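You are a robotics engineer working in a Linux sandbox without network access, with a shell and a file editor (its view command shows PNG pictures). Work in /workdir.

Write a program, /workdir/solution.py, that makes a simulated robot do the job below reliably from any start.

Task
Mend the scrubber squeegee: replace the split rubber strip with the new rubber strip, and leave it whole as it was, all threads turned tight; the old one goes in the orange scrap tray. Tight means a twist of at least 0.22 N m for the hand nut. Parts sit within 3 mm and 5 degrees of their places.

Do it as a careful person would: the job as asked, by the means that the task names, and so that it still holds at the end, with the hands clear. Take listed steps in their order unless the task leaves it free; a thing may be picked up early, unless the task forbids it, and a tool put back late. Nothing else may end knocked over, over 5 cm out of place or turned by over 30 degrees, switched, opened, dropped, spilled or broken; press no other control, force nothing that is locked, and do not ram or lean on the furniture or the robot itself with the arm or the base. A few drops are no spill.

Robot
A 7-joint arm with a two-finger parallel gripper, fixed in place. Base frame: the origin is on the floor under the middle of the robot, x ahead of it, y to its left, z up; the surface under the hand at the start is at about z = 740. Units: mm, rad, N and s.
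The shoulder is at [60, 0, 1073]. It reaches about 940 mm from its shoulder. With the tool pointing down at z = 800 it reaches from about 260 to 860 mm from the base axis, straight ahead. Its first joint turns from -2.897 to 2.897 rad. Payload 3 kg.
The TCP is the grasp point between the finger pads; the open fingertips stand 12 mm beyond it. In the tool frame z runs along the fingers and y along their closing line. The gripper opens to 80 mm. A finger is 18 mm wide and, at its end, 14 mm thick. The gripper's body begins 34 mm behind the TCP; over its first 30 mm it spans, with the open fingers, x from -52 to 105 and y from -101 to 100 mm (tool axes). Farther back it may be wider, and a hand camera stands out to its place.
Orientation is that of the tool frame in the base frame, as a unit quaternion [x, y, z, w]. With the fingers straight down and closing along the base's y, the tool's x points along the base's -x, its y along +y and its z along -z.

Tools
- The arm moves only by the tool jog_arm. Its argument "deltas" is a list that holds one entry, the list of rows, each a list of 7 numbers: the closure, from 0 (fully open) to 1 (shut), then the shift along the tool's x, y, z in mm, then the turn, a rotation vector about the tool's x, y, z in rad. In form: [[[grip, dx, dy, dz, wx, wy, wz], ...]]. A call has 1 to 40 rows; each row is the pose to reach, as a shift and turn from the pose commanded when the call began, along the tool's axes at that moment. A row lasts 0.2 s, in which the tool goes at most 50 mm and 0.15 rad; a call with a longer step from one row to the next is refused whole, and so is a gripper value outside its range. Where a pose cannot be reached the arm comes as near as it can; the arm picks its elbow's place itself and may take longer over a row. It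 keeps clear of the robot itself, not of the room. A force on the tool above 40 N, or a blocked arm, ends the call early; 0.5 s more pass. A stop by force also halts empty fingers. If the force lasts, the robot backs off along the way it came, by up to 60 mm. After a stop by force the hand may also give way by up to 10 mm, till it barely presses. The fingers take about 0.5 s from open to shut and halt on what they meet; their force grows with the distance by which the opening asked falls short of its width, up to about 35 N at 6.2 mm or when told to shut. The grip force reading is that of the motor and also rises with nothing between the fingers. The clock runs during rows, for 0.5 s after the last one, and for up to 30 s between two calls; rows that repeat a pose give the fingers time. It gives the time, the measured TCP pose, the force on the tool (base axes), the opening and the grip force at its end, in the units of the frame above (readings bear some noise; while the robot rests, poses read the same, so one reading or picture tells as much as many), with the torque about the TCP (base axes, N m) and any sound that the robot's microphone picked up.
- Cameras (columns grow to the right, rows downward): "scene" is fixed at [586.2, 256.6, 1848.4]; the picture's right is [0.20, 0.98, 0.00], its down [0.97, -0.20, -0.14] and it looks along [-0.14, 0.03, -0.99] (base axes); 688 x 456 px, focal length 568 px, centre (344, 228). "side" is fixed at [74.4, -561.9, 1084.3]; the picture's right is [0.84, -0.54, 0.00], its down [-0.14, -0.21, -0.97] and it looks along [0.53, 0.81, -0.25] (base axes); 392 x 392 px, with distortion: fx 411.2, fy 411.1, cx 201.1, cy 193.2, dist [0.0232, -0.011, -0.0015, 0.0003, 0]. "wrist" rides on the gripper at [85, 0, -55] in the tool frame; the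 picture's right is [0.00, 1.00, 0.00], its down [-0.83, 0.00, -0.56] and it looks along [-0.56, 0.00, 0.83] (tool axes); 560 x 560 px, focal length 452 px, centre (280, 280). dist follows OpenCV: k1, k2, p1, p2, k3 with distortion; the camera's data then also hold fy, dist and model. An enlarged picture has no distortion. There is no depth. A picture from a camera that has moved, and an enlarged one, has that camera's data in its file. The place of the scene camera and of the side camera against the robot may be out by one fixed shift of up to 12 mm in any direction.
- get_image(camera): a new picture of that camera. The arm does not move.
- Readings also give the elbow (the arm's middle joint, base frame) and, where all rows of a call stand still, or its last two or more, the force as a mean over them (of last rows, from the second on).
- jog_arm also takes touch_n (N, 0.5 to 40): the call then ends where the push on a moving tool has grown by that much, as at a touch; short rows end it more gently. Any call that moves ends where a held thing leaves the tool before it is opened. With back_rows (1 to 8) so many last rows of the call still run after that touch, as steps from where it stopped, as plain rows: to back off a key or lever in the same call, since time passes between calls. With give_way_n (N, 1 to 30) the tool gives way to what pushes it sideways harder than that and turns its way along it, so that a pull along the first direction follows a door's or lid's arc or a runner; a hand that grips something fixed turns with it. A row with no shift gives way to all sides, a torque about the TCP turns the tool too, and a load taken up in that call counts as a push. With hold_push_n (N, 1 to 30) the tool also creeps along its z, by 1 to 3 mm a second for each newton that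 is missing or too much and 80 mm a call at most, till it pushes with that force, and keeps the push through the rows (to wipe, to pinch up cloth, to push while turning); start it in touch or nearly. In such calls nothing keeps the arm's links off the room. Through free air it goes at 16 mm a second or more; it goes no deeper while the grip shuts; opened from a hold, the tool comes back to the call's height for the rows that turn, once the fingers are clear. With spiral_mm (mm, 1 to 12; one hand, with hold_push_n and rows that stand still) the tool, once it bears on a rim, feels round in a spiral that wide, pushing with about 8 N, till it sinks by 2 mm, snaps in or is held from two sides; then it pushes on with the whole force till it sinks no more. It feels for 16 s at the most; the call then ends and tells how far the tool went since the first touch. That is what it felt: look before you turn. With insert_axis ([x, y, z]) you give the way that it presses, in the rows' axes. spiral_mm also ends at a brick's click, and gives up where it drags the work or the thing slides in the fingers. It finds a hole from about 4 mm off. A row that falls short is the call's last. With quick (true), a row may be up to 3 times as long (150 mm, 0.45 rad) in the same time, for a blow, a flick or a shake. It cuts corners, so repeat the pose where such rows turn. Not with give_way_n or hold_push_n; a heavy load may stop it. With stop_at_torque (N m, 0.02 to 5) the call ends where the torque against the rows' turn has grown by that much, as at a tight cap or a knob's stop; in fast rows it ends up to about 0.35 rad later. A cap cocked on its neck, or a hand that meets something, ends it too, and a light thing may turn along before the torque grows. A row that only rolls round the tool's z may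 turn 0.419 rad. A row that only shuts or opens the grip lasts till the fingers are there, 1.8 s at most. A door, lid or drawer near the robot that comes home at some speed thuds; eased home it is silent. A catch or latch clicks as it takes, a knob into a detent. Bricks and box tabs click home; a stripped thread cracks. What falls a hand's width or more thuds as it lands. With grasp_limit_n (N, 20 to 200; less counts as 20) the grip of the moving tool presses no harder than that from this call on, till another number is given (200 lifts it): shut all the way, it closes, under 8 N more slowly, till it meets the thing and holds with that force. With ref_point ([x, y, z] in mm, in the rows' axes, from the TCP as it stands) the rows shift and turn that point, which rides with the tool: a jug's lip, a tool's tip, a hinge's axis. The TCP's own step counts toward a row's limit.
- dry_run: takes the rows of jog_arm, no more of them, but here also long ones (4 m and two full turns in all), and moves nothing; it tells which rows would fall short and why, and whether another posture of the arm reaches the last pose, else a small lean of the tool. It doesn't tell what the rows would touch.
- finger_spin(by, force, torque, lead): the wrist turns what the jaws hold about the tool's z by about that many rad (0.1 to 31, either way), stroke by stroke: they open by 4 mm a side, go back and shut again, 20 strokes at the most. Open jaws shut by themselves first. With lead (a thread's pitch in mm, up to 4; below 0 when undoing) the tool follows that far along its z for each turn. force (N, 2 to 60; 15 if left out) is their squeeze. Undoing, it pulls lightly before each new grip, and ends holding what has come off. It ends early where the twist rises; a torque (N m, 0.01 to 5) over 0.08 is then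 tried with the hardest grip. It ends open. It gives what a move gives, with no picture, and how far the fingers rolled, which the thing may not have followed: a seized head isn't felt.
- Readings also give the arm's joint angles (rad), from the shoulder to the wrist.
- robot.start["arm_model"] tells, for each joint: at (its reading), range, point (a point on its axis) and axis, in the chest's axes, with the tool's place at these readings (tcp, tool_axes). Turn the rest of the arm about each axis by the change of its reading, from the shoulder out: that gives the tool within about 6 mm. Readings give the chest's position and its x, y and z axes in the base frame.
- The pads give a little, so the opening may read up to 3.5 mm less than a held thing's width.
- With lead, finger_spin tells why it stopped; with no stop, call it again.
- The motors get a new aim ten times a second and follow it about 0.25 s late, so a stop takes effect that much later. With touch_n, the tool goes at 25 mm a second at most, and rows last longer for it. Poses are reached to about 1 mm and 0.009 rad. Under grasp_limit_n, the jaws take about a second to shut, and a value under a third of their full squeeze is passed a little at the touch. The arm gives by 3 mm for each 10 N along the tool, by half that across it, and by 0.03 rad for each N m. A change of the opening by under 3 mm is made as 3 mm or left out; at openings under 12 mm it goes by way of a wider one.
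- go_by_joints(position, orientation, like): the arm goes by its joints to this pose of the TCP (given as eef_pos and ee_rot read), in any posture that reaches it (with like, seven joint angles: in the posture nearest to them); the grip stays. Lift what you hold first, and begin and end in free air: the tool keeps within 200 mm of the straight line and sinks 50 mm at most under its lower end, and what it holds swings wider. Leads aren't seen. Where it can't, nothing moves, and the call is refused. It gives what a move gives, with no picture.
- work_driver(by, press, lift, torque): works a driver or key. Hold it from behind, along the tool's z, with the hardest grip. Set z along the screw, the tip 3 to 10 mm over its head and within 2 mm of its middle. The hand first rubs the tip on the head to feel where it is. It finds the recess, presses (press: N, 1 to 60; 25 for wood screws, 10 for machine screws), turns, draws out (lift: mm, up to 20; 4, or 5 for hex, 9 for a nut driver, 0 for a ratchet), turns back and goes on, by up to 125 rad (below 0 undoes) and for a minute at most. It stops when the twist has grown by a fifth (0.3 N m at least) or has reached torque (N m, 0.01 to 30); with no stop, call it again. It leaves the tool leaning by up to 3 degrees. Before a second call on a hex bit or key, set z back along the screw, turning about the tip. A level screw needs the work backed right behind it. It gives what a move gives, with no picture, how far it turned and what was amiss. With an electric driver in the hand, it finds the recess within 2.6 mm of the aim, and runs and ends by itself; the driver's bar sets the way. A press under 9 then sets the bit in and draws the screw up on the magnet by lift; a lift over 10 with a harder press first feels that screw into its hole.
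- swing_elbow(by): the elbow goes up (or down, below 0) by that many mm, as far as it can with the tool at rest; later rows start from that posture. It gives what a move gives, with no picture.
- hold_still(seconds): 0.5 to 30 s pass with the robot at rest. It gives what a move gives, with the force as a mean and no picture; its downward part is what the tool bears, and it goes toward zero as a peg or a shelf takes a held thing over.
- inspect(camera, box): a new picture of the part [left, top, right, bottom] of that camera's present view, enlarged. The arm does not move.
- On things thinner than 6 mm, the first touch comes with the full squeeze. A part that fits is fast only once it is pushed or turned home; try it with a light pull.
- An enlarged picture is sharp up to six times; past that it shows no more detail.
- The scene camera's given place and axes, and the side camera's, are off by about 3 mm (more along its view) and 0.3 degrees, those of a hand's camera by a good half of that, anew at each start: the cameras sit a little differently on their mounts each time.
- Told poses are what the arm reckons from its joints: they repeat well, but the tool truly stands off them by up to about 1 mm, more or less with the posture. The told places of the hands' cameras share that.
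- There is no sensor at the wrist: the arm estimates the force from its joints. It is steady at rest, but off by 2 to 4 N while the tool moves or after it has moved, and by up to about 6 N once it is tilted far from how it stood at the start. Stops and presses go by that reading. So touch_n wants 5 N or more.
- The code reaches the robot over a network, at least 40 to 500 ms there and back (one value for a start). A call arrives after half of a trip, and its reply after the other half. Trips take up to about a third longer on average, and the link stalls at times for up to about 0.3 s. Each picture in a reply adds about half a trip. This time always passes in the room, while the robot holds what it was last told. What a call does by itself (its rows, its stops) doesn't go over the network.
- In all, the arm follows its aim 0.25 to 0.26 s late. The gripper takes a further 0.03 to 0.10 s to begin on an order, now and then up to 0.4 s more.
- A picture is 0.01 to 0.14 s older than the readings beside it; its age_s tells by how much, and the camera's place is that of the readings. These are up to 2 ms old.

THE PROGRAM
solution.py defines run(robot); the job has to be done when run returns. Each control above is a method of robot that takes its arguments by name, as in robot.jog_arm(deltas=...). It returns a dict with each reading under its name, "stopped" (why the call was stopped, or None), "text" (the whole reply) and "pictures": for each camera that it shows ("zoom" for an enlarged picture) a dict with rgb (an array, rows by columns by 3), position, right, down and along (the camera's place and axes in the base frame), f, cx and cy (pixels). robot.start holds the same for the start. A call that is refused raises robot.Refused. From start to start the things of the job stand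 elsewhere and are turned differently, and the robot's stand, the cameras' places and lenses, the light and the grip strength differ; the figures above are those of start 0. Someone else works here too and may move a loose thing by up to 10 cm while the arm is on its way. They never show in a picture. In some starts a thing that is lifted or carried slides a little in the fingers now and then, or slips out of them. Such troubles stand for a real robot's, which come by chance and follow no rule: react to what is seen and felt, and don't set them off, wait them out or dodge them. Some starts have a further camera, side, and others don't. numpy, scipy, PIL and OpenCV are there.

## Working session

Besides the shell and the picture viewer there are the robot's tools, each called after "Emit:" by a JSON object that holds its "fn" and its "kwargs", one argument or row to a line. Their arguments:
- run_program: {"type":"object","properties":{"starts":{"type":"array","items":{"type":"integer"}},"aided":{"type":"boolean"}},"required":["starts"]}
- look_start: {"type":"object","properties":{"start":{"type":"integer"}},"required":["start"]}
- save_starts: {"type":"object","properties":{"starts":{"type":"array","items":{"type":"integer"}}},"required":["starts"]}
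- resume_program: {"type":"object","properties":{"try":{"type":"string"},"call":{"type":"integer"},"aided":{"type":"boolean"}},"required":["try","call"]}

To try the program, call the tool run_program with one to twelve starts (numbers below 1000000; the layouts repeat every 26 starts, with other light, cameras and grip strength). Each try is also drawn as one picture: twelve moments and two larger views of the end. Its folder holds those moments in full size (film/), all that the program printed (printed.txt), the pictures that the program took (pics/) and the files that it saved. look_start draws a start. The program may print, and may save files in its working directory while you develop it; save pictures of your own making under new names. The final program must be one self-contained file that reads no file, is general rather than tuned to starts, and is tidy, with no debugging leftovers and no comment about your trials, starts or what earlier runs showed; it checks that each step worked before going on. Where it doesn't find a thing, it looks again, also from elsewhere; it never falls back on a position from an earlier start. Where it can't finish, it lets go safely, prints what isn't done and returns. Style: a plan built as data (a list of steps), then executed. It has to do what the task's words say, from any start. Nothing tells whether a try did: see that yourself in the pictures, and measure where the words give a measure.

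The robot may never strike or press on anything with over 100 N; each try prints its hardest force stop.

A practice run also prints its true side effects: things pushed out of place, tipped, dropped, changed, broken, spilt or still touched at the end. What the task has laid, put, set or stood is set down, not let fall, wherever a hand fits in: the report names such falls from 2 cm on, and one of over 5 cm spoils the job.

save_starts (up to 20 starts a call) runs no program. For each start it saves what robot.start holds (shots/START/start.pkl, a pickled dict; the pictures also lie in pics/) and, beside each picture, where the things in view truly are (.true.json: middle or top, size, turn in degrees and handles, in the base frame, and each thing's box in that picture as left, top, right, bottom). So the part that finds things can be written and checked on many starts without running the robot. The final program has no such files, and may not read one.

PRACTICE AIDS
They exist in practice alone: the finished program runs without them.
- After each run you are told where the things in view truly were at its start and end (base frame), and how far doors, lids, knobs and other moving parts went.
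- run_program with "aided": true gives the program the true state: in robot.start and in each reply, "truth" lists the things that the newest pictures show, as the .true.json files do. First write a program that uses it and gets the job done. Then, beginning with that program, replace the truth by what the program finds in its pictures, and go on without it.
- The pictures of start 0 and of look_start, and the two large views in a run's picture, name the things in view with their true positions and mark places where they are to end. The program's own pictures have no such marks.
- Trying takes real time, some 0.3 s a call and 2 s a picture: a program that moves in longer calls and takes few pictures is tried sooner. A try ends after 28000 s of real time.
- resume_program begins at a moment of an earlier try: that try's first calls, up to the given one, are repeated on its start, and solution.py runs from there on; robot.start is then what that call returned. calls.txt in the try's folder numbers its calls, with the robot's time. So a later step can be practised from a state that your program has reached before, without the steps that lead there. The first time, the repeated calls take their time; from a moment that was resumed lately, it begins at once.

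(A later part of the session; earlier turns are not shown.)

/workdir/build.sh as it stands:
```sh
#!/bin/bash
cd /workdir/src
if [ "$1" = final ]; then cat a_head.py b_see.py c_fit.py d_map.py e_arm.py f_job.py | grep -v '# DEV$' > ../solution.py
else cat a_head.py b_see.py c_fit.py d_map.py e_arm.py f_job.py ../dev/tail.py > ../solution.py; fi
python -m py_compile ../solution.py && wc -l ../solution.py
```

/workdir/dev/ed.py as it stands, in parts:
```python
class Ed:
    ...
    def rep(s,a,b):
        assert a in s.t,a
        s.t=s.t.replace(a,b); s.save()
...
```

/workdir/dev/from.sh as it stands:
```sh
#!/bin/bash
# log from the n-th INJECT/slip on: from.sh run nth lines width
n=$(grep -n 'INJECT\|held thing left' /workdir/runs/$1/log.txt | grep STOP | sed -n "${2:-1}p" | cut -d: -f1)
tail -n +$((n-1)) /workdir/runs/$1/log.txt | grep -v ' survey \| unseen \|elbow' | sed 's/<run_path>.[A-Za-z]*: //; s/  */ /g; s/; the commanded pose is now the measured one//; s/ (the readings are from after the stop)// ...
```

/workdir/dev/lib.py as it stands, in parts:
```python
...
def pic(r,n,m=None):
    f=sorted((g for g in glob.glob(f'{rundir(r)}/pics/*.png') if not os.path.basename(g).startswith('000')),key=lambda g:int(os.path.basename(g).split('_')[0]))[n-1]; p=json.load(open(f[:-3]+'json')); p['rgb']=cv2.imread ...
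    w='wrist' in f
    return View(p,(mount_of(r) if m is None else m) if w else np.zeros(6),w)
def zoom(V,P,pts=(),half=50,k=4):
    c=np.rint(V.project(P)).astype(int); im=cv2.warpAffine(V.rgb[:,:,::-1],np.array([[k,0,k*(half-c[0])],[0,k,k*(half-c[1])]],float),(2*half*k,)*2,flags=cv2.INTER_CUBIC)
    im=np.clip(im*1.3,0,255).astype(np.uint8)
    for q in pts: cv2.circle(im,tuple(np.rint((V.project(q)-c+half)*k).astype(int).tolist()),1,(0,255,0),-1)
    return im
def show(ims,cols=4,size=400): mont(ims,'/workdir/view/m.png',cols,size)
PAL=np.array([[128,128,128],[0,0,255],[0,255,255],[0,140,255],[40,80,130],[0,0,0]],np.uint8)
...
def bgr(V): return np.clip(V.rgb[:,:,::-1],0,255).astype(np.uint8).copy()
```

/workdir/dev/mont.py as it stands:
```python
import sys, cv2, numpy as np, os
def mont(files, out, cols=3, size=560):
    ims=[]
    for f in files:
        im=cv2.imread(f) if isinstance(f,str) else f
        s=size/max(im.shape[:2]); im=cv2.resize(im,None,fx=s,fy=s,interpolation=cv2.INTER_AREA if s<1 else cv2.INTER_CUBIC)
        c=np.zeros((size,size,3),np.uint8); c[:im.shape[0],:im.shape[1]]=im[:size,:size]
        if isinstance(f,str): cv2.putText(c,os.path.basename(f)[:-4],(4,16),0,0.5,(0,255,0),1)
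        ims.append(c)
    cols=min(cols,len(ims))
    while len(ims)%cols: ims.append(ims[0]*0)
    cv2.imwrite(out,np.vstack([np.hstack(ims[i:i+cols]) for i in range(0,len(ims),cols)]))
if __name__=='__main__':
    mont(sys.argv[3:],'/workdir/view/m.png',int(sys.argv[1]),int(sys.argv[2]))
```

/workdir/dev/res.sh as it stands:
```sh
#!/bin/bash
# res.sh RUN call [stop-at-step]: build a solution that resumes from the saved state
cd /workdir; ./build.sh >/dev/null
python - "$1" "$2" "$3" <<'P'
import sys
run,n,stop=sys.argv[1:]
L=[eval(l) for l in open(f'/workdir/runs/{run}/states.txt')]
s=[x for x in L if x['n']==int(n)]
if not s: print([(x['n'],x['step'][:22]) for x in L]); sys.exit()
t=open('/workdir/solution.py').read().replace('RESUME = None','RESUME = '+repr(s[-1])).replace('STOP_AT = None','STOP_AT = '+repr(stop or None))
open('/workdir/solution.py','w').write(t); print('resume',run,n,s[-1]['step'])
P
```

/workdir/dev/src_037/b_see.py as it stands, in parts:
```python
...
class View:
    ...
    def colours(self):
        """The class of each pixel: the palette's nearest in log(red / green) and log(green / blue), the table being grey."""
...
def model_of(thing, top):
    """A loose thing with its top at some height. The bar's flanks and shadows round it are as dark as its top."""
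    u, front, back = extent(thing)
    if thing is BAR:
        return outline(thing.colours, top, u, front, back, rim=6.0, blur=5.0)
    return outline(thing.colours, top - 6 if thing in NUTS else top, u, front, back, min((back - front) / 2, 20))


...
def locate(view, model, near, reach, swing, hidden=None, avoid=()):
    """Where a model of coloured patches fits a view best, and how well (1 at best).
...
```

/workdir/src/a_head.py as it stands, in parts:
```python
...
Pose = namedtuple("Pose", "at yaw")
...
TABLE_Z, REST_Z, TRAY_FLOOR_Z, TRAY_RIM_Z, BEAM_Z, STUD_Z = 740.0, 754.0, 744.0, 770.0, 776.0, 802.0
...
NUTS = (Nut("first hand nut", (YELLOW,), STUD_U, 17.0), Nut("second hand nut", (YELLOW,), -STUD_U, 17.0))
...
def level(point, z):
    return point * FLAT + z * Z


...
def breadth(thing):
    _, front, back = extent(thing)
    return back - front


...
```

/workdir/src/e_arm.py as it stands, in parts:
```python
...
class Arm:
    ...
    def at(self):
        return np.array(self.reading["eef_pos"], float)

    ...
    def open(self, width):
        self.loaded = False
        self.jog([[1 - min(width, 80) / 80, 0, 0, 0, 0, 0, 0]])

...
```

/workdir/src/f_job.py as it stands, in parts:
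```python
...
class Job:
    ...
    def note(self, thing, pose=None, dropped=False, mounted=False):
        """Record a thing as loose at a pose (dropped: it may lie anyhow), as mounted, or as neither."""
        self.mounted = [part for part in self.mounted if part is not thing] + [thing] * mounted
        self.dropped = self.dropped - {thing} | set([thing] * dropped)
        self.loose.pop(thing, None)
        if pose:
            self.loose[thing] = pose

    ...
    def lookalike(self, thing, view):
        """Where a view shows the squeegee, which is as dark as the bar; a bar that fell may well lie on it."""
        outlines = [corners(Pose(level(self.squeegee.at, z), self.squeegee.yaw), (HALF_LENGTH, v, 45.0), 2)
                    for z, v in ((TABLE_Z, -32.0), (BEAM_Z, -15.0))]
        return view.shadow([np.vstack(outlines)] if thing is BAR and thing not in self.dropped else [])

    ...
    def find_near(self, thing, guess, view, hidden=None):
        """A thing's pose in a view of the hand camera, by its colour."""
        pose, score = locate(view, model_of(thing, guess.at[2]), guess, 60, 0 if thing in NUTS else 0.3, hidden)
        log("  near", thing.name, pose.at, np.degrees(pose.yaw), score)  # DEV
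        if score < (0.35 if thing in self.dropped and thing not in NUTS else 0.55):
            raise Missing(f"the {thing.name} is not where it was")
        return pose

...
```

```bash
cd /workdir; sed -n 440,870p src/f_job.py
```

```text
    def take(self, thing, at, turn):
        """Lift the thing in the grip, which has this place and these axes, clear of what it lay on."""
        arm, tool_at = self.arm, self.arm.at
        if thing in NUTS and thing not in self.dropped:
            view = self.look()
            at, tool_at = see_nut(view, at), view.tool_at
        self.hold = Hold(thing, (at - tool_at) @ arm.axes, arm.axes.T @ turn)
        arm.loaded, tried, self.tried = True, self.tried, []
        if arm.feel(30, touch=10):
            arm.feel(tool_at[2] - arm.aim_at[2])
            self.hold, self.tried = None, tried
            raise Trouble(f"the {thing.name} does not come free")
        self.note(thing)
        with suppress(Unseen):
            self.see_held()

    def pick_flat(self, flat):
        width, opening = breadth(flat), opening_for(flat)
        if flat in self.mounted:
            self.find_studs(45, middle(flat))
            at, turn = self.seat(flat).at, frame(self.squeegee.yaw)
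        else:
            at, turn = self.find_free(flat)
        grips = flat_grips(flat, at, turn, flat.thick - 7 * (len(self.tried) % 3) if flat in self.dropped else 0.0)
        place, tool, cost = self.clearest(flat, grips, opening if flat in self.loose else 0.0)
        log("  grip cost", cost)  # DEV
        self.lower_onto((at + ((place - at) @ turn[:, 0]) * turn[:, 0])[2], place, tool, opening)
        try:
            self.arm.shut(width - 6, width + 3)
        except Trouble:
            if flat in self.loose and abs(self.arm.met - flat.thick) < 2.5:
                self.push_over(flat)
            raise
        self.take(flat, at, turn)

    def square_up(self):
        """Regrip a nut that is held by single lobes, so that each finger has two."""
        if self.arm.width > 32.3:
            self.arm.swing(np.pi / 8)
            self.arm.shut(24, 38)

    def grip_nut(self, nut, heading):
        """Find a nut that stands upright and grip it; tell its top."""
        top = self.find_nut(nut, heading)
        at, turn = on_stud(top), upright(heading)
        if nut in self.loose:
            at, turn, _ = self.clearest(nut, nut_grips(top, heading), NUT_OPENING + 2)
        self.lower_onto(top[2], at, turn, NUT_OPENING + 2)
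        self.arm.shut(28, 36)
        self.square_up()
        return top

    def tip_over(self, pose):
        """Tip a nut on the table a quarter turn ahead: grip it with the hand leaning one way, set it down leaning the other."""
        arm, at = self.arm, spot(pose, -3, 0, TABLE_Z + 16)
        before, after = (upright(pose.yaw) @ rotation([0, pitch, 0]) for pitch in TIPPING_PITCHES)
        self.lower_onto(pose.at[2], at, before, NUT_OPENING + 2)
        arm.shut(28, 36)
        arm.go(at + 22 * Z)
        arm.go(at + 22 * Z, after)
        arm.feel(-25, touch=6)
        log("  tipped", arm.at, arm.width)  # DEV
        self.let_go()

    def retrieve(self, nut):
        """Bring a nut that fell to stand upright, on a free spot unless it does so on the table or on its stud."""
        for _ in range(4):
            heading = roll_middle(self.place_of(nut)) - np.pi / 2
            centre, axis, on_side = self.find_fallen(nut, heading)
            top, slant, tips = centre + 7 * Z, gap(axis, 0), int(on_side)
            self.note(nut, Pose(top, heading), dropped=True)
            if slant < 2:
                try:
                    top = self.find_nut(nut, heading)
                except Flipped:
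                    top, tips = self.loose[nut].at, 2
            if nut not in self.dropped:
                return
            at, turn, _ = self.clearest(nut, nut_grips(top, bearing(axis), slant), NUT_OPENING + 2)
            self.lower_onto(top[2], at, turn, NUT_OPENING + 2)
            self.arm.shut(24, 38)
            if not on_side:
                self.square_up()
            self.take(nut, top, frame(heading_of(self.arm.axes)))
            if not tips:
                return self.park()
            free = self.table.tipping_spot(self.obstacles(nut), Pose(at, heading_of(turn)))
            log("  tipping spot", free.at, np.degrees(free.yaw), (free.at - self.squeegee.at) @ frame(self.squeegee.yaw), Table.last)  # DEV
            self.set_down(Pose(level(free.at, TABLE_Z + nut.thick), free.yaw))
            self.dropped.add(nut)
            for _ in range(tips):
                self.tip_over(self.loose[nut])
            self.survey()
        raise Trouble(f"the {nut.name} does not come to stand upright")

    def let_go(self, room=14.0):
        self.hold = None
        self.arm.open(self.arm.width + room)
        self.arm.go(self.arm.aim_at + 30 * Z, pace=10.0)

    def set_down(self, pose, room=14.0):
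        """Lower the held thing till it, or the fingertips beside it, rest at a pose, and let go."""
        thing, (at, turn) = self.hold.thing, self.tool_for(pose)
        lowest = pose.at[2] - thing.thick + FINGERTIP
        self.travel(level(at, max(at[2], lowest) + 40), turn)
        with suppress(Unseen):
            self.see_held()
        at, turn = self.tool_for(pose)
        self.arm.go(level(at, max(at[2], lowest) + 30), turn)
        short = self.arm.feel(-38, touch=6) - 8
        log("  set down short", short)  # DEV
        if short > 12 or short < -7 and pose.at[2] - thing.thick < REST_Z - 5:
            raise Trouble(f"the {thing.name} did not come to rest where it should")
        self.note(thing, pose)
        self.homes[thing] = pose
        if at[2] < lowest:
            self.arm.go(self.arm.aim_at + 2 * Z)
        self.let_go(room)

    def park(self):
        """Set the held thing down on a free spot of the table; a nut leaves room for the bar and before the squeegee."""
        thing, hand, taken = self.hold.thing, Pose(self.arm.at, heading_of(self.arm.axes)), ()
        if thing in NUTS:
            hand = Pose(hand.at, self.squeegee.yaw - np.pi / 2)
        if thing in NUTS and OLD in self.mounted:
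            bar = self.table.free_spot(BAR, LEAD, Pose(spot(self.squeegee, LEAD), self.squeegee.yaw), self.studs)
            self.homes[BAR] = Pose(spot(bar, -LEAD, 0, TABLE_Z + BAR.thick), bar.yaw)
            taken = [*discs_at(load_discs(BAR, LEAD), bar.at, bar.yaw), *(spot(self.squeegee, u, -70) for u in range(-150, 151, 50))]
        free = self.table.free_spot(thing, self.lead, hand, self.posts, taken)
        log("  park", free.at, np.degrees(free.yaw), (free.at - self.squeegee.at) @ frame(self.squeegee.yaw), Table.last)  # DEV
        across = 0.0 if thing in NUTS else -middle(thing)
        self.set_down(Pose(spot(free, -self.lead, across, TABLE_Z + thing.thick), free.yaw))

    def put_back(self):
        """Set the held thing down at its own place, if that is still free and in reach, or else on a free spot."""
        thing = self.hold.thing
        if thing in self.homes:
            home = self.homes[thing]
            at, turn = self.tool_for(home)
            others = [pose.at for other, pose in self.loose.items() if other in NUTS]
            middles = discs_at(body_discs(thing), home.at, home.yaw)
            free = all(gap(middles, other).min() > 38 for other in others)
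            free &= all((gap(discs_at(HAND, at, heading_of(turn)), post) > HAND[:, 2]).all() for post in self.posts)
            if free and max(wrist_distance(at, turn[:, 2]), wrist_distance(spot(home, LEAD))) < WRIST_REACH:
                return self.set_down(home)
        return self.park()

    def carry_to_tray(self):
        """Carry the held strip over the tray; if the tray does not show beside it, draw back for the scene camera."""
        tray = self.loose[TRAY]
        self.travel(*self.tool_for(Pose(spot(tray, 115 - self.lead, -middle(OLD), TRAY_RIM_Z + 35), tray.yaw)))
        view = self.look()
        near = Pose(view.tool_at + view.tool_axes @ self.hold.offset + (self.lead + 10) * view.tool_axes[:, 0], tray.yaw)
        seen, score = locate(view, model_of(TRAY, TRAY_RIM_Z), tray, 60, 0.02, view.shadow([corners(near, (80, OLD.front, OLD.back), 2)]))
        log("  tray", seen.at - tray.at, np.degrees(seen.yaw - tray.yaw), score)  # DEV
        if score > 0.6 and gap(seen.at, tray.at) < 12:
            self.loose[TRAY] = seen
        else:
            self.travel(*self.tool_for(Pose(level(self.squeegee.at, CRUISE_Z), self.squeegee.yaw)))
            self.find_again(TRAY, self.scene())

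    def free_hand(self):
        """After trouble: set down what is still held, or note where it fell; open the fingers and rise."""
        arm = self.arm
        with suppress(Trouble):
            if self.hold and arm.loaded:
                arm.go(level(arm.aim_at, max(arm.aim_at[2], CRUISE_Z)), pace=10.0)
                self.put_back()
        with suppress(Trouble):
            if self.hold and arm.loaded:
                arm.feel(TABLE_Z + 5 - arm.aim_at[2], touch=6)
        if self.hold:
            thing, offset, turn = self.hold
            at = level(arm.at + arm.axes @ offset, TABLE_Z + thing.thick)
            self.note(thing, Pose(at, bearing((arm.axes @ turn)[:, 0])), dropped=True)
            self.hold = None
        if arm.closure == 1:
            self.let_go()

    def line_up(self, goal, holes):
        """Bring the held thing's holes, which lie this far along it, to their places in a goal pose."""
        arm = self.arm
        at, turn = self.tool_for(goal)
        self.travel(at + 20 * Z, turn)
        for allowed in (0.0, 0.6, 0.7, 0.9, 1.1, 1.1, 1.2, 1.3):
            at, turn = self.see_held()
            if not handy(LEAD, self.lean):
                raise Trouble(f"the {self.hold.thing.name} has tipped in the fingers")
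            misses = np.array([at + u * turn[:, 0] - spot(goal, u) for u in holes])
            miss, off_level = gap(misses, 0).max(), np.abs(misses[:, 2]).max()
            log("  miss", miss, misses, np.degrees(wrap(bearing(turn[:, 0]) - goal.yaw)))  # DEV
            if miss > 2.5 or off_level > 2:
                arm.go(*self.tool_for(goal))
            elif miss > allowed:
                yaw = wrap(goal.yaw - bearing(turn[:, 0])) if len(holes) > 1 else 0.0
                swivel = frame(FINE_TURN * round(yaw / FINE_TURN))
                shift = (goal.at - arm.at - swivel @ (at - arm.at)) * FLAT @ arm.axes
                arm.go(arm.aim_at + arm.aim_axes @ (FINE_SHIFT * np.round(shift / FINE_SHIFT)), swivel @ arm.aim_axes)
            else:
                return at
        raise Trouble(f"the {self.hold.thing.name} does not line up with the studs")

    def spin(self, way, half_turns):
        """Turn a nut by half turns, way +1 to tighten and -1 to undo; it stays in the grip."""
        for count in range(half_turns):
            if count:
                self.arm.swing(-way * np.pi)
            self.arm.screw(way * np.pi)

    def centre_on(self, top):
        self.arm.go(on_stud(top), upright(heading_of(self.arm.aim_axes)))

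    def spin_and_see(self, way, half_turns):
        """Spin a nut, then centre the open fingers on it for more; tell its top."""
        self.spin(way, half_turns)
        top = self.nut_top(-way * np.pi)
        self.centre_on(top)
        return top

    def undo(self, top):
        """Unscrew the nut in the grip till it is off its thread; tell its top."""
        for _ in range(3):
            half_turns = int(2 * (NUT_FREE_Z - top[2]) / THREAD_PITCH) - 1
            if half_turns > 1:
                top = self.spin_and_see(-1, half_turns)
        if top[2] < NUT_FREE_Z - 1.5 * THREAD_PITCH:
            raise Trouble("the nut does not come undone")
        self.arm.swing(0.0)
        self.centre_on(level(top, NUT_FREE_Z - 2 * THREAD_PITCH))
        self.spin(-1, 4)
        return level(top, NUT_FREE_Z)

    def set_on_stud(self, nut):
        """Set the held nut on the tip of its stud and centre the open fingers on it; tell its top."""
        arm, stud = self.arm, spot(self.squeegee, nut.u, 0, STUD_Z)
        heading = roll_middle(stud) + np.pi / 2
        stud = self.find_stud(nut.u, self.look_from(stud, heading, 45, 38))
        hovering = self.line_up(Pose(stud + (nut.thick + 4) * Z, heading), (0.0,))
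        arm.press(hovering[2] - NUT_FREE_Z + 1)
        top, _ = self.see_held()
        log("  nut short", top - level(stud, NUT_FREE_Z))  # DEV
        if top[2] > NUT_FREE_Z + 1.7:
            arm.feel_round()
            top, _ = self.see_held()
            log("  nut short spiral", top - level(stud, NUT_FREE_Z))  # DEV
        if top[2] > NUT_FREE_Z + 2.5 or gap(top, stud) > 5:
            raise Trouble("the nut does not go onto its stud")
        self.note(nut, mounted=True)
        self.hold = None
        arm.open(NUT_OPENING)
        self.centre_on(level(stud, NUT_FREE_Z))
        return level(stud, NUT_FREE_Z)

    def tighten(self):
        """Turn a nut on in small steps till it twists back hard."""
        arm, twists, turned, step = self.arm, [], 0.0, 0.1
        arm.shut(28, 36)
        settled = arm.width
        for _ in range(130):
            arm.screw(step)
            turned, settled = turned + step, min(settled, arm.width)
            twists.append(arm.twist)
            idle = np.median(twists[:-4]) if len(twists) > 12 else 0.0
            twist = np.mean(twists[-4:]) - idle
            log(f"{arm.twist:.2f}/{arm.width - settled:.1f}", end=" ")  # DEV
            if len(twists) >= 3 and (twist >= TIGHT_TWIST or twist >= 0.2 and arm.width > settled + 0.8):
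                log("\n  tight", idle, twist)  # DEV
                return
            if turned > np.pi + (1.0 if twist > 0.08 else 0.0):
                arm.swing(-np.pi)
                arm.shut(28, 36)
                turned, settled = turned - np.pi, arm.width
        raise Trouble("the nut does not come tight")

    # ------------------------------------------------------------ actions of the plan

    def gauge_cameras(self):
        """Correct both cameras' told places by looks at the nuts from several sides."""
        sightings, tops, coarse = [], [], [self.place_of(nut) for nut in NUTS]
        for k, nut in enumerate(NUTS):
            top = coarse[k]
            for n, (turn, back, above) in enumerate(((1.5, 55, 90), (1.5, 0, 25), (0, 45, 42), (-1.5, 45, 42), (-1.5, 0, 25))):
                view = self.look_from(top, roll_middle(top) + turn * (1 - 2 * k), back, above)
                top = see_nut(view, top if n else self.find_near(nut, Pose(top, 0.0), view).at)
                sightings.append((view.picture, view.project(top), k))
            tops.append(top)
        self.mount, tops = fit_mount(sightings, tops)
        log("  mount", self.mount * [1, 1, 1, 1000, 1000, 1000], tops, gap(*tops), tops - coarse)  # DEV
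        if abs(gap(*tops) - 2 * STUD_U) > 1.5 or gap(tops, coarse).max() > 25:
            raise Trouble("the squeegee has moved")
        self.scene_shift = (tops - coarse).mean(0) * FLAT

    def take_off_nut(self, nut):
        if nut in self.dropped:
            self.retrieve(nut)
        if nut in self.mounted:
            top = self.undo(self.grip_nut(nut, roll_middle(self.place_of(nut)) - np.pi / 2))
            self.take(nut, top, frame(heading_of(self.arm.axes)))
            self.park()

    def take_off_bar(self):
        if BAR in self.dropped:
            self.find_free(BAR)
        if BAR in self.mounted:
            self.pick_flat(BAR)
            self.park()
        elif BAR in self.dropped:
            self.pick_flat(BAR)
            self.put_back()

    def scrap_old_strip(self):
        inside = OLD in self.loose and lies_in(self.loose[TRAY], self.loose[OLD])
        if not inside or OLD in self.dropped:
            if inside:
                self.note(OLD, self.loose[OLD]._replace(at=level(self.loose[OLD].at, TRAY_FLOOR_Z + OLD.thick)))
            self.pick_flat(OLD)
            self.carry_to_tray()
            tray = self.loose[TRAY]
            self.set_down(Pose(spot(tray, 0, -middle(OLD), TRAY_FLOOR_Z + OLD.thick), tray.yaw), room=4.0)
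        view = self.look_from(spot(self.loose[OLD], 110), self.loose[OLD].yaw, 0, 150)
        self.loose[OLD] = strip = self.find_near(OLD, self.loose[OLD], view)
        self.loose[TRAY] = self.find_near(TRAY, self.loose[TRAY], view, view.shadow([corners(strip, extent(OLD), 2)]))
        if not lies_in(self.loose[TRAY], strip):
            self.dropped.add(OLD)
            raise Trouble("the split strip does not lie in the tray")
        self.note(OLD)

    def lay_on(self, flat):
        if flat in self.dropped:
            self.find_free(flat)
        if flat in self.mounted:
            return
        self.pick_flat(flat)
        if not handy(self.lead, self.lean):
            self.put_back()
            self.survey()
            self.pick_flat(flat)
        self.find_studs(30, flat.front - flat.back - 7)
        seated = self.seat(flat)
        hovering = self.line_up(Pose(level(seated.at, STUD_Z + flat.thick + 5), seated.yaw), (-STUD_U, STUD_U))
        short = self.arm.press(10)
        view = self.look()
        expected = view.tool_axes @ self.hold.axes
        _, tilted = see_edges(view, flat, view.tool_at + view.tool_axes @ self.hold.offset, expected)
        log("  threading", short, np.degrees(tilted[2, 0] - expected[2, 0]))  # DEV
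        if short > 2 or abs(tilted[2, 0] - expected[2, 0]) > 0.015:
            raise Trouble(f"the {flat.name} does not go over the studs")
        short = self.arm.press(hovering[2] - 10 + short - seated.at[2] + 5) - 5
        log("  laid short", short)  # DEV
        self.note(flat, seated, dropped=True)
        self.let_go()
        self.arm.go(level(self.arm.aim_at, CRUISE_Z))
        at, turn = see_edges(self.look(), flat, seated.at, frame(seated.yaw))
        log("  laid", at - seated.at, np.degrees([wrap(bearing(turn[:, 0]) - seated.yaw), turn[2, 0]]))  # DEV
        if not self.is_seated(flat, at, turn):
            raise Trouble(f"the {flat.name} is not in its seat")
        self.note(flat, mounted=True)

    def screw_on_nut(self, nut):
        if nut in self.dropped:
            self.retrieve(nut)
        top = self.grip_nut(nut, self.loose[nut].yaw if nut in self.loose else roll_middle(self.place_of(nut)) + np.pi / 2)
        if nut in self.loose:
            self.take(nut, top, frame(heading_of(self.arm.axes)))
            top = self.set_on_stud(nut)
        for _ in range(3):
            half_turns = int(2 * (top[2] - NUT_SEAT_Z) / THREAD_PITCH - 1.5)
            if half_turns > 0:
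                top = self.spin_and_see(+1, half_turns)
        if top[2] > NUT_SEAT_Z + 1.5 * THREAD_PITCH:
            raise Trouble("the nut does not take the thread")
        self.tighten()
        self.let_go()
        if self.find_nut(nut, heading_of(self.arm.axes))[2] > NUT_SEAT_Z + 1.5 * THREAD_PITCH:
            raise Trouble("the nut is not down on the bar")

    def stand_clear(self):
        """The survey before this action has taken the hand away; all that is left is to check."""
        if set(self.mounted) != {NEW, BAR, *NUTS}:
            raise Trouble("the squeegee is not whole")


PLAN = [
    Step("gauge the cameras", Job.gauge_cameras, ()),
    Step("take off the first hand nut", Job.take_off_nut, (NUTS[0],)),
    Step("take off the second hand nut", Job.take_off_nut, (NUTS[1],)),
    Step("take off the clamp bar", Job.take_off_bar, ()),
    Step("put the split strip in the scrap tray", Job.scrap_old_strip, ()),
    Step("lay the new strip on the studs", Job.lay_on, (NEW,)),
    Step("lay the clamp bar on the studs", Job.lay_on, (BAR,)),
    Step("screw the first hand nut on tight", Job.screw_on_nut, (NUTS[0],)),
    Step("screw the second hand nut on tight", Job.screw_on_nut, (NUTS[1],)),
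    Step("stand clear", Job.stand_clear, ()),
]
ATTEMPTS = 10


def carry_out(job, step):
    for _ in range(ATTEMPTS):
        try:
            job.free_hand()
            job.survey()
            step.action(job, *step.args)
            return True
        except (Trouble, job.robot.Refused) as trouble:
            print(f"{step.name}: {trouble}")
            log_trouble()  # DEV
    return False


def run(robot):
    job = Job(robot)
    for number, step in enumerate(PLAN):
        log("STEP", step.name)  # DEV
        if not carry_out(job, step):
            with suppress(Trouble, robot.Refused):
                job.free_hand()
                job.rise()
            print("Not done:", "; ".join(left.name for left in PLAN[number:]))
            return
    print("The squeegee is mended.")
```

```bash
cd /workdir; dev/res.sh 049_start10 0; dev/res.sh 049_start0 0; cat runs/049_start10/printed.txt | head -20; dev/from.sh 049_start10 1 60 200
```

```text
[(23, 'take off the first han'), (83, 'take off the second ha'), (144, 'take off the clamp bar'), (164, 'take off the clamp bar'), (192, 'put the split strip in'), (212, 'put the split strip in'), (226, 'put the split strip in'), (239, 'put the split strip in'), (252, 'put the split strip in'), (265, 'put the split strip in'), (278, 'put the split strip in'), (291, 'put the split strip in'), (304, 'put the split strip in'), (317, 'put the split strip in'), (330, 'put the split strip in')]
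[(23, 'take off the first han'), (80, 'take off the second ha'), (142, 'take off the clamp bar'), (161, 'take off the clamp bar'), (188, 'take off the clamp bar'), (197, 'put the split strip in'), (230, 'lay the new strip on t'), (265, 'lay the clamp bar on t'), (287, 'lay the clamp bar on t'), (306, 'lay the clamp bar on t'), (345, 'lay the clamp bar on t'), (384, 'lay the clamp bar on t'), (466, 'screw the first hand n')]
take off the clamp bar: the part slipped out of the fingers
put the split strip in the scrap tray: the part slipped out of the fingers
put the split strip in the scrap tray: the fingers shut to 4.8 mm, which is not the part's width
put the split strip in the scrap tray: the split strip is not where it was
put the split strip in the scrap tray: the split strip is not where it was
put the split strip in the scrap tray: the split strip is not where it was
put the split strip in the scrap tray: the split strip is not where it was
put the split strip in the scrap tray: the split strip is not where it was
put the split strip in the scrap tray: the split strip is not where it was
put the split strip in the scrap tray: the split strip is not where it was
put the split strip in the scrap tray: the split strip is not where it was
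Not done: put the split strip in the scrap tray; lay the new strip on the studs; lay the clamp bar on the studs; screw the first hand nut on tight; screw the second hand nut on tight; stand clear
[160 p31] park [107.49 523.61 755. ] -51.70 [ 34.28 -144.14 15. ] 145.02
[162 p31] STOP INJECT [185.6 579.7 839.6] [-0.6 1. -0.2]
[162 p31] T in hand clamp bar [-37.7 -48.01 53.57 0. ]
[162 p31] TROUBLE the part slipped out of the fingers < take_off_bar park set_down travel go jog
[172 p33] near clamp bar [190.22 640.72 750. ] -51.71 0.82
[172 p33] near clamp bar [204.6 632.9 792.34] -52.39 0.66
[172 p33] rough [204.57 632.88 792.25] [-52.19 -0.34] [60 60 57 59]
[174 p34] flat [198.97 640.2 791.36] [-52.22 -0.21] [52 52 52 52]
[178 p36] studs [[137.96 718.37 802. ] [261.16 560.75 802. ]] 200.06
[178 p36] grip cost 0.00
[183 p36] T in hand clamp bar [-39.77 -0.41 8.19 0. ]
[184 p37] held clamp bar [-39.32 -0.2 2.8 ] [ 0.36 -0.71 0.28]
[184 p37] park [106.76 518.3 755. ] -51.95 [ 38.4 -147.79 15. ] 148.02
[188 p38] held clamp bar [-39.33 -0.05 3.43] [ 0.48 -0.41 0.21]
[190 p38] set down short -0.26
[191 p38] T clamp bar [ 82. 550. 745. -52. 0.]
[192 p38] STEP put the split strip in the scrap tray
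[202 p41] studs [[137.95 718.22 802. ] [260.66 560.64 802. ]] 199.72
[202 p41] grip cost 0.00
[207 p41] T in hand split rubber strip [-40.23 0.24 2.23 1. ]
[208 p42] held split strip [-40.55 -7.62 -0.13] [ 0.03 -0.31 -0.12]
[210 p42] STOP INJECT [298.2 489.6 840.2] [-0.6 -1.1 0.2]
[210 p42] T in hand split rubber strip [-75.38 52.3 76.84 154. ]
[210 p42] TROUBLE the part slipped out of the fingers < scrap_old_strip carry_to_tray travel go jog
[211 p42] T split rubber strip [220. 537. 763. -61. 154.]
[219 p44] near split strip [224.46 541.84 745. ] -61.03 0.97
[219 p44] near split strip [226.48 538.4 763.41] -61.72 0.92
[219 p44] rough [223.87 536.96 763.12] [-60.73 -4.15] [72 77 77 77]
[221 p45] flat [224.43 537.28 768.28] [-60.75 -4.3 ] [66 70 70 70]
[221 p45] drag costs [ -106. 1942. 1720. 332. 5751. 20094. 33688. 3246. 1354. 18. 45.]
[221 p45] grip cost 144.00
[225 p45] T split rubber strip [216. 534. 765. -60. 90.]
[226 p45] TROUBLE the fingers shut to 4.8 mm, which is not the part's width < scrap_old_strip pick_flat shut
[239 p50] near split strip [207.02 539.54 768.28] -63.50 0.18
[239 p50] awry the split strip is not where it was
[239 p50] TROUBLE the split strip is not where it was < scrap_old_strip pick_flat find_free find_flat find_near
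[252 p55] near split strip [207.38 538.86 768.28] -63.50 0.18
[252 p55] awry the split strip is not where it was
[252 p55] TROUBLE the split strip is not where it was < scrap_old_strip pick_flat find_free find_flat find_near
[265 p60] near split strip [207.02 539.54 768.28] -63.50 0.18
[265 p60] awry the split strip is not where it was
[265 p60] TROUBLE the split strip is not where it was < scrap_old_strip pick_flat find_free find_flat find_near
[278 p65] near split strip [206.64 540.34 768.28] -62.81 0.17
[278 p65] awry the split strip is not where it was
[278 p65] TROUBLE the split strip is not where it was < scrap_old_strip pick_flat find_free find_flat find_near
[291 p70] near split strip [202.95 536.69 768.28] -61.78 0.18
[291 p70] awry the split strip is not where it was
[291 p70] TROUBLE the split strip is not where it was < scrap_old_strip pick_flat find_free find_flat find_near
[304 p75] near split strip [207.38 538.86 768.28] -63.50 0.18
[304 p75] awry the split strip is not where it was
[304 p75] TROUBLE the split strip is not where it was < scrap_old_strip pick_flat find_free find_flat find_near
[317 p80] near split strip [207.02 539.54 768.28] -63.50 0.17
[317 p80] awry the split strip is not where it was
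[317 p80] TROUBLE the split strip is not where it was < scrap_old_strip pick_flat find_free find_flat find_near
[330 p85] near split strip [207.1 539.45 768.28] -62.81 0.17
[330 p85] awry the split strip is not where it was
[330 p85] TROUBLE the split strip is not where it was < scrap_old_strip pick_flat find_free find_flat find_near
[332 p85] END
```

```bash
cd /workdir; sed -i 's/^INJECT, SEED, MAXDROPS = .*/INJECT, SEED, MAXDROPS = {}, 2, 4/' dev/tail.py; dev/res.sh 049_start10 212 "lay the new"
```

```text
resume 049_start10 212 put the split strip in the scrap tray
```

Emit:
{"fn": "resume_program", "kwargs": {
  "try": "049_start10",
  "call": 212,
  "aided": true
}}

```text
start 10: the program ran to its end; ended at 519 s after 60 calls; force stops 0; side effects: none; picture: runs/050_start10/film.png
truly, at the start (base frame, mm): scrubber squeegee middle [213.0, 650.0, 771.0], turned -52.0 degrees; new rubber strip middle [20.0, 781.0, 756.0], turned -147.0 degrees; clamp bar middle [202.0, 641.0, 786.0], turned -52.0 degrees; hand nut middle [141.0, 720.0, 799.0], turned -52.0 degrees; hand nut middle [264.0, 563.0, 799.0], turned -52.0 degrees; split rubber strip middle [196.0, 637.0, 778.0], turned -52.0 degrees; orange scrap tray top [507.0, 291.0, 744.0], turned -37.0 degrees
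truly, at the end (base frame, mm): scrubber squeegee middle [210.0, 648.0, 771.0], turned -52.0 degrees; new rubber strip middle [20.0, 781.0, 756.0], turned -147.0 degrees; clamp bar middle [82.0, 550.0, 745.0], turned -52.0 degrees; hand nut middle [402.0, 492.0, 748.0], turned -31.0 degrees; hand nut middle [224.0, 395.0, 748.0], turned 150.0 degrees; split rubber strip middle [506.0, 290.0, 746.0], turned -128.0 degrees; orange scrap tray top [506.0, 291.0, 744.0], turned -38.0 degrees; scrap tray middle [506.0, 291.0, 755.0], turned -38.0 degrees
put the split strip in the scrap tray: the fingers shut to 18.6 mm, which is not the part's width
Not done: lay the new strip on the studs; lay the clamp bar on the studs; screw the first hand nut on tight; screw the second hand nut on tight; stand clear
```

```bash
cd /workdir; cat runs/050_start10/log.txt | cut -c1-200; dev/res.sh 049_start10 226 "lay the new"
```

```text
[0 p0] STEP gauge the cameras
[0 p0] STEP take off the first hand nut
[0 p0] STEP take off the second hand nut
[0 p0] STEP take off the clamp bar
[0 p0] STEP put the split strip in the scrap tray
[213 p0]   mount [-1.55 -2.45 -2.58 -2.43 -0.27 -2.05]
[214 p0]     T hand nut [249. 404. 748. 156. 0.]
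[217 p1]   survey new strip [ 25.2 773.9 759. ] -147.64 0.96
[217 p1]   survey scrap tray [501.87 290.37 770. ] -127.59 0.96
[217 p1]   survey first hand nut [248.26 404.94 757. ] -142.25 0.89
[217 p1]   survey second hand nut [401.48 489.6 757. ] -142.94 0.90
[217 p1]   survey clamp bar [ 80.36 548.79 750. ] -51.95 0.99
[217 p1]   unseen split strip [299.21 559.04 745. ] -63.21 0.06
[217 p1]   survey split strip [227.48 544.65 745. ] -62.06 0.89
[217 p1]   survey squeegee [249.9 662.34 740. ] -52.43 0.58
[220 p2]   near split strip [223.63 541.31 745. ] -60.34 0.96
[220 p2]   near split strip [225.91 539.15 763.09] -60.00 0.92
[220 p2]   rough [223.25 537.68 762.87] [-60.73 -4.17] [73 77 77 77]
[222 p3]   flat [223.9 538.05 768.12] [-60.74 -4.33] [66 70 70 70]
[222 p3]   drag costs [ -106. 1946. 1721. 327. 5755. 20188. 34122. 3245. 1354. 18. 45.]
[222 p3]   grip cost 150.00
[226 p3]     T split rubber strip [222. 538. 765. -60. 131.]
[227 p3]     T split rubber strip [222. 539. 763. -58. 150.]
[227 p3] TROUBLE <run_path>.Trouble: the fingers shut to 18.6 mm, which is not the part's width < carry_out scrap_old_strip pick_flat shut match [ 1.24 14.64]
[228 p3]     T split rubber strip [218. 537. 760. -59. 125.]
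[231 p4]   survey new strip [ 25.2 773.9 759. ] -147.64 0.96
[231 p4]   survey scrap tray [501.87 290.37 770. ] -127.59 0.96
[231 p4]   survey first hand nut [247.47 404.33 757. ] -142.25 0.90
[231 p4]   survey second hand nut [400.88 490.39 757. ] -142.94 0.90
[231 p4]   survey clamp bar [ 80.36 548.79 750. ] -51.95 0.99
[231 p4]   survey split strip [222.46 540.68 768.12] -59.02 0.88
[231 p4]   survey squeegee [249.9 662.34 740. ] -52.43 0.58
[234 p5]   near split strip [224.78 538.5 768.12] -61.54 0.64
[234 p5]   near split strip [222.14 542.62 745. ] -55.92 0.70
[234 p5]   rough [222.14 542.62 745. ] [-55.92 -0. ] [110 122 26 118]
[236 p6]   awry the hole of the split strip is not where it should be
[238 p7]   near split strip [221.37 536.42 768.12] -60.05 0.66
[238 p7]   near split strip [222.98 543.28 745. ] -56.50 0.73
[238 p7]   rough [222.98 543.28 745. ] [-56.5 -0. ] [ 32 124 29 131]
[240 p8]   awry the hole of the split strip is not where it should be
[240 p8]   press [ 0. -45. 0.] 70 0 0 70.00
[244 p8]     T split rubber strip [218. 538. 745. -54. 175.]
[244 p8]   touched 748.30 163.12 -63.01
[245 p8]     T hand nut [234. 398. 748. 152. 0.]
[245 p8]     T split rubber strip [204. 532. 745. -61. 173.]
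[246 p8]     T split rubber strip [204. 532. 745. -60. 177.]
[249 p9]   near split strip [209.32 535.26 745. ] -60.39 0.98
[249 p9]   near split strip [207.33 528.38 771.46] -60.74 0.89
[249 p9]   rough [207.33 528.38 771.36] [-60.43 -1.16] [59 69 69 69]
[251 p10]   flat [209.71 535.42 747.13] [-60.55 -0.74] [73 73 73 73]
[251 p10]   drag costs [ -100. 816. 995. 732. 3814. 15008. 41003. 2361. 994. 260. 219.]
[251 p10]   grip cost 150.00
[255 p10]     T hand nut [224. 395. 748. 150. 0.]
[256 p10]     T in hand split rubber strip [-90.52 0.43 7.94 178. ]
[262 p12]   tray [ 3.59 -0.23 0. ] -0.34 0.94
[266 p13]   set down short 1.20
[267 p13]     T split rubber strip [ 506. 290. 746. -128. 180.]
[270 p14]   near split strip [510.76 284.74 749. ] -128.27 0.99
[270 p14]   near scrap tray [504.67 290.74 770. ] -127.59 0.97
[270 p14] STEP lay the new strip on the studs
[272 p14] END
resume 049_start10 226 put the split strip in the scrap tray
```

Emit:
{"fn": "resume_program", "kwargs": {
  "try": "049_start10",
  "call": 226,
  "aided": true
}}

```text
start 10: the program ran to its end; ended at 657 s after 133 calls; force stops 0; side effects: none; picture: runs/051_start10/film.png
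truly, at the start (base frame, mm): scrubber squeegee middle [213.0, 650.0, 771.0], turned -52.0 degrees; new rubber strip middle [20.0, 781.0, 756.0], turned -147.0 degrees; clamp bar middle [202.0, 641.0, 786.0], turned -52.0 degrees; hand nut middle [141.0, 720.0, 799.0], turned -52.0 degrees; hand nut middle [264.0, 563.0, 799.0], turned -52.0 degrees; split rubber strip middle [196.0, 637.0, 778.0], turned -52.0 degrees; orange scrap tray top [507.0, 291.0, 744.0], turned -37.0 degrees
truly, at the end (base frame, mm): scrubber squeegee middle [210.0, 648.0, 771.0], turned -52.0 degrees; new rubber strip middle [20.0, 781.0, 756.0], turned -147.0 degrees; clamp bar middle [82.0, 550.0, 745.0], turned -52.0 degrees; hand nut middle [402.0, 492.0, 748.0], turned -31.0 degrees; hand nut middle [249.0, 404.0, 748.0], turned 156.0 degrees; split rubber strip middle [216.0, 534.0, 765.0], turned -60.0 degrees; orange scrap tray top [507.0, 291.0, 744.0], turned -37.0 degrees; scrap tray middle [507.0, 291.0, 755.0], turned -37.0 degrees
put the split strip in the scrap tray: the split strip is not where it was
put the split strip in the scrap tray: the split strip is not where it was
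put the split strip in the scrap tray: the split strip is not where it was
put the split strip in the scrap tray: the split strip is not where it was
put the split strip in the scrap tray: the split strip is not where it was
put the split strip in the scrap tray: the split strip is not where it was
put the split strip in the scrap tray: the split strip is not where it was
put the split strip in the scrap tray: the split strip is not where it was
put the split strip in the scrap tray: the split strip is not where it was
put the split strip in the scrap tray: the split strip is not where it was
Not done: put the split strip in the scrap tray; lay the new strip on the studs; lay the clamp bar on the studs; screw the first hand nut on tight; screw the second hand nut on tight; stand clear
```

```bash
cd /workdir; cat runs/051_start10/log.txt | cut -c1-200 | head -40; ls runs/051_start10/pics | head -20; cat dev/lib.py
```

```text
[0 p0] STEP gauge the cameras
[0 p0] STEP take off the first hand nut
[0 p0] STEP take off the second hand nut
[0 p0] STEP take off the clamp bar
[0 p0] STEP put the split strip in the scrap tray
[227 p0]   mount [-1.55 -2.45 -2.58 -2.43 -0.27 -2.05]
[228 p0]     T hand nut [249. 404. 748. 156. 0.]
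[231 p1]   survey new strip [ 25.2 773.9 759. ] -147.64 0.96
[231 p1]   survey scrap tray [501.87 290.37 770. ] -127.59 0.96
[231 p1]   survey first hand nut [247.47 404.33 757. ] -142.25 0.90
[231 p1]   survey second hand nut [401.48 489.6 757. ] -142.94 0.90
[231 p1]   survey clamp bar [ 80.36 548.79 750. ] -51.95 0.99
[231 p1]   unseen split strip [218.9 539. 768.28] -66.37 0.44
[231 p1]   unseen split strip [219.17 539.35 768.28] -66.48 0.44
[231 p1]   unseen split strip [219.17 539.35 768.28] -66.48 0.44
[233 p2]   unseen split strip [218.9 539. 768.28] -66.37 0.44
[233 p2]   unseen split strip [219.17 539.35 768.28] -66.48 0.44
[233 p2]   unseen split strip [219.17 539.35 768.28] -66.48 0.44
[235 p3]   unseen split strip [218.9 539. 768.28] -66.37 0.44
[235 p3]   unseen split strip [219.19 539.36 768.28] -66.14 0.44
[235 p3]   unseen split strip [219.19 539.36 768.28] -66.14 0.44
[237 p4]   unseen split strip [218.9 539. 768.28] -66.37 0.44
[237 p4]   unseen split strip [219.17 539.35 768.28] -66.14 0.44
[237 p4]   unseen split strip [219.17 539.35 768.28] -66.14 0.44
[237 p4]   survey squeegee [249.9 662.32 740. ] -52.78 0.57
[240 p5]   near split strip [207.02 539.54 768.28] -63.50 0.18
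[240 p5]   near split strip [225.13 531.94 785. ] -60.75 0.48
[240 p5]   awry the split strip is not where it was
[240 p5] TROUBLE <run_path>.Missing: the split strip is not where it was < find_flat find_near carry_out scrap_old_strip pick_flat find_free find_flat find_near match 0
[244 p6]   survey new strip [ 25.2 773.9 759. ] -147.64 0.96
[244 p6]   survey scrap tray [501.87 290.37 770. ] -127.59 0.96
[244 p6]   survey first hand nut [247.47 404.33 757. ] -142.25 0.90
[244 p6]   survey second hand nut [401.48 489.6 757. ] -142.94 0.90
[244 p6]   survey clamp bar [ 80.36 548.79 750. ] -51.95 0.99
[244 p6]   unseen split strip [218.9 539. 768.28] -66.37 0.44
[244 p6]   unseen split strip [219.17 539.35 768.28] -66.48 0.44
[244 p6]   unseen split strip [219.17 539.35 768.28] -66.48 0.44
[246 p7]   unseen split strip [218.9 539. 768.28] -66.37 0.44
[246 p7]   unseen split strip [219.17 539.35 768.28] -66.14 0.44
[246 p7]   unseen split strip [219.17 539.35 768.28] -66.14 0.44
271_scene.json
271_scene.png
275_scene.json
275_scene.png
277_scene.json
277_scene.png
279_scene.json
279_scene.png
281_scene.json
281_scene.png
284_wrist.json
284_wrist.png
288_scene.json
288_scene.png
290_scene.json
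290_scene.png
292_scene.json
292_scene.png
294_scene.json
294_scene.png
import json,glob,pickle,os,sys,time
os.chdir('/tmp')
exec(open('/workdir/solution.py').read())
sys.path.insert(0,'/workdir/dev')
from mont import mont
def rundir(r): return '/workdir/runs/%03d_start%d'%r
def mount_of(r):
    for l in open(rundir(r)+'/log.txt'):
        if ' mount ' in l: m=np.array(l.split('mount [')[1].split(']')[0].split(),float)/[1,1,1,1e3,1e3,1e3]
    return m
def pic(r,n,m=None):
    f=sorted((g for g in glob.glob(f'{rundir(r)}/pics/*.png') if not os.path.basename(g).startswith('000')),key=lambda g:int(os.path.basename(g).split('_')[0]))[n-1]; p=json.load(open(f[:-3]+'json')); p['rgb']=cv2.imread(f)[:,:,::-1].copy()
    w='wrist' in f
    return View(p,(mount_of(r) if m is None else m) if w else np.zeros(6),w)
def zoom(V,P,pts=(),half=50,k=4):
    c=np.rint(V.project(P)).astype(int); im=cv2.warpAffine(V.rgb[:,:,::-1],np.array([[k,0,k*(half-c[0])],[0,k,k*(half-c[1])]],float),(2*half*k,)*2,flags=cv2.INTER_CUBIC)
    im=np.clip(im*1.3,0,255).astype(np.uint8)
    for q in pts: cv2.circle(im,tuple(np.rint((V.project(q)-c+half)*k).astype(int).tolist()),1,(0,255,0),-1)
    return im
def show(ims,cols=4,size=400): mont(ims,'/workdir/view/m.png',cols,size)
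PAL=np.array([[128,128,128],[0,0,255],[0,255,255],[0,140,255],[40,80,130],[0,0,0]],np.uint8)
def load(f):
    p=json.load(open(f[:-3]+'json')); p['rgb']=cv2.imread(f)[:,:,::-1].copy(); return p
def shot(n):
    return pickle.load(open(f'/workdir/shots/{n}/start.pkl','rb')),json.load(open(f'/workdir/shots/{n}/pics/000_scene.true.json'))['things']
def bgr(V): return np.clip(V.rgb[:,:,::-1],0,255).astype(np.uint8).copy()
```

```bash
cd /workdir; python - <<'P'
exec(open('/workdir/dev/lib.py').read())
V=pic((51,10),5); S=pic((51,10),1)
show([bgr(V), PAL[V.colours()], zoom(S,np.array([216,534,765.]),half=80,k=3)],3,560)
P
```

```text
(no output)
```

View /workdir/view/m.png

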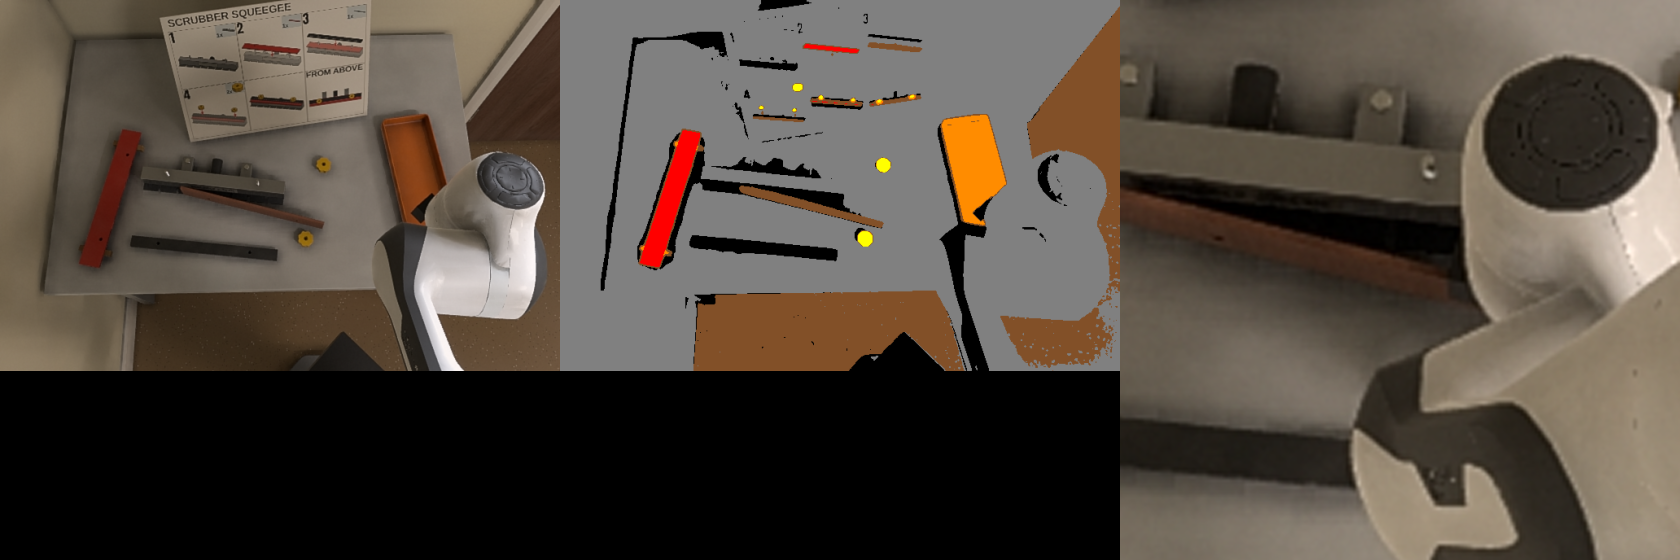

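```bash
cd /workdir/src; cat ../dev/ed.py; PYTHONPATH=../dev python - <<'P'
from ed import Ed
e=Ed('f_job')
e.rep('''    def find_near(self, thing, guess, view, hidden=None):
        """A thing's pose in a view of the hand camera, by its colour."""
        pose, score = locate(view, model_of(thing, guess.at[2]), guess, 60, 0 if thing in NUTS else 0.3, hidden)
''','''    def find_near(self, thing, guess, view, hidden=None, shape=None):
        """A thing's pose in a view of the hand camera, by its colour and its shape from above."""
        pose, score = locate(view, model_of(shape or thing, guess.at[2]), guess, 60, 0 if thing in NUTS else 0.3, hidden)
''')
e.rep('''            self.note(flat, self.find_near(edge, Pose(level(pose.at, TABLE_Z + breadth(flat)), pose.yaw), high), dropped=True)
''','''            top = Pose(level(pose.at, TABLE_Z + breadth(flat)), pose.yaw)
            self.note(flat, self.find_near(flat, top, high, self.lookalike(flat, high), edge), dropped=True)
''')
P
cd ..; dev/res.sh 049_start10 226 "lay the new"
```

```text
class Ed:
    def __init__(s,n): s.n='/workdir/src/'+n+'.py' if '/' not in n else n; s.t=open(s.n).read()
    def rep(s,a,b):
        assert a in s.t,a
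        s.t=s.t.replace(a,b); s.save()
    def span(s,a,b,new):
        i=s.t.index(a); j=s.t.index(b,i+1) if b else len(s.t); s.t=s.t[:i]+new+s.t[j:]; s.save()
    def save(s): open(s.n,'w').write(s.t)
resume 049_start10 226 put the split strip in the scrap tray
```

Emit:
{"fn": "resume_program", "kwargs": {
  "try": "049_start10",
  "call": 226,
  "aided": true
}}

```text
start 10: the program ran to its end; ended at 521 s after 49 calls; force stops 0; side effects: none; picture: runs/052_start10/film.png
truly, at the start (base frame, mm): scrubber squeegee middle [213.0, 650.0, 771.0], turned -52.0 degrees; new rubber strip middle [20.0, 781.0, 756.0], turned -147.0 degrees; clamp bar middle [202.0, 641.0, 786.0], turned -52.0 degrees; hand nut middle [141.0, 720.0, 799.0], turned -52.0 degrees; hand nut middle [264.0, 563.0, 799.0], turned -52.0 degrees; split rubber strip middle [196.0, 637.0, 778.0], turned -52.0 degrees; orange scrap tray top [507.0, 291.0, 744.0], turned -37.0 degrees
truly, at the end (base frame, mm): scrubber squeegee middle [210.0, 648.0, 771.0], turned -52.0 degrees; new rubber strip middle [20.0, 781.0, 756.0], turned -147.0 degrees; clamp bar middle [82.0, 550.0, 745.0], turned -52.0 degrees; hand nut middle [402.0, 492.0, 748.0], turned -31.0 degrees; hand nut middle [247.0, 402.0, 748.0], turned 160.0 degrees; split rubber strip middle [506.0, 289.0, 746.0], turned -128.0 degrees; orange scrap tray top [507.0, 291.0, 744.0], turned -37.0 degrees; scrap tray middle [507.0, 291.0, 755.0], turned -37.0 degrees
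Not done: lay the new strip on the studs; lay the clamp bar on the studs; screw the first hand nut on tight; screw the second hand nut on tight; stand clear
```

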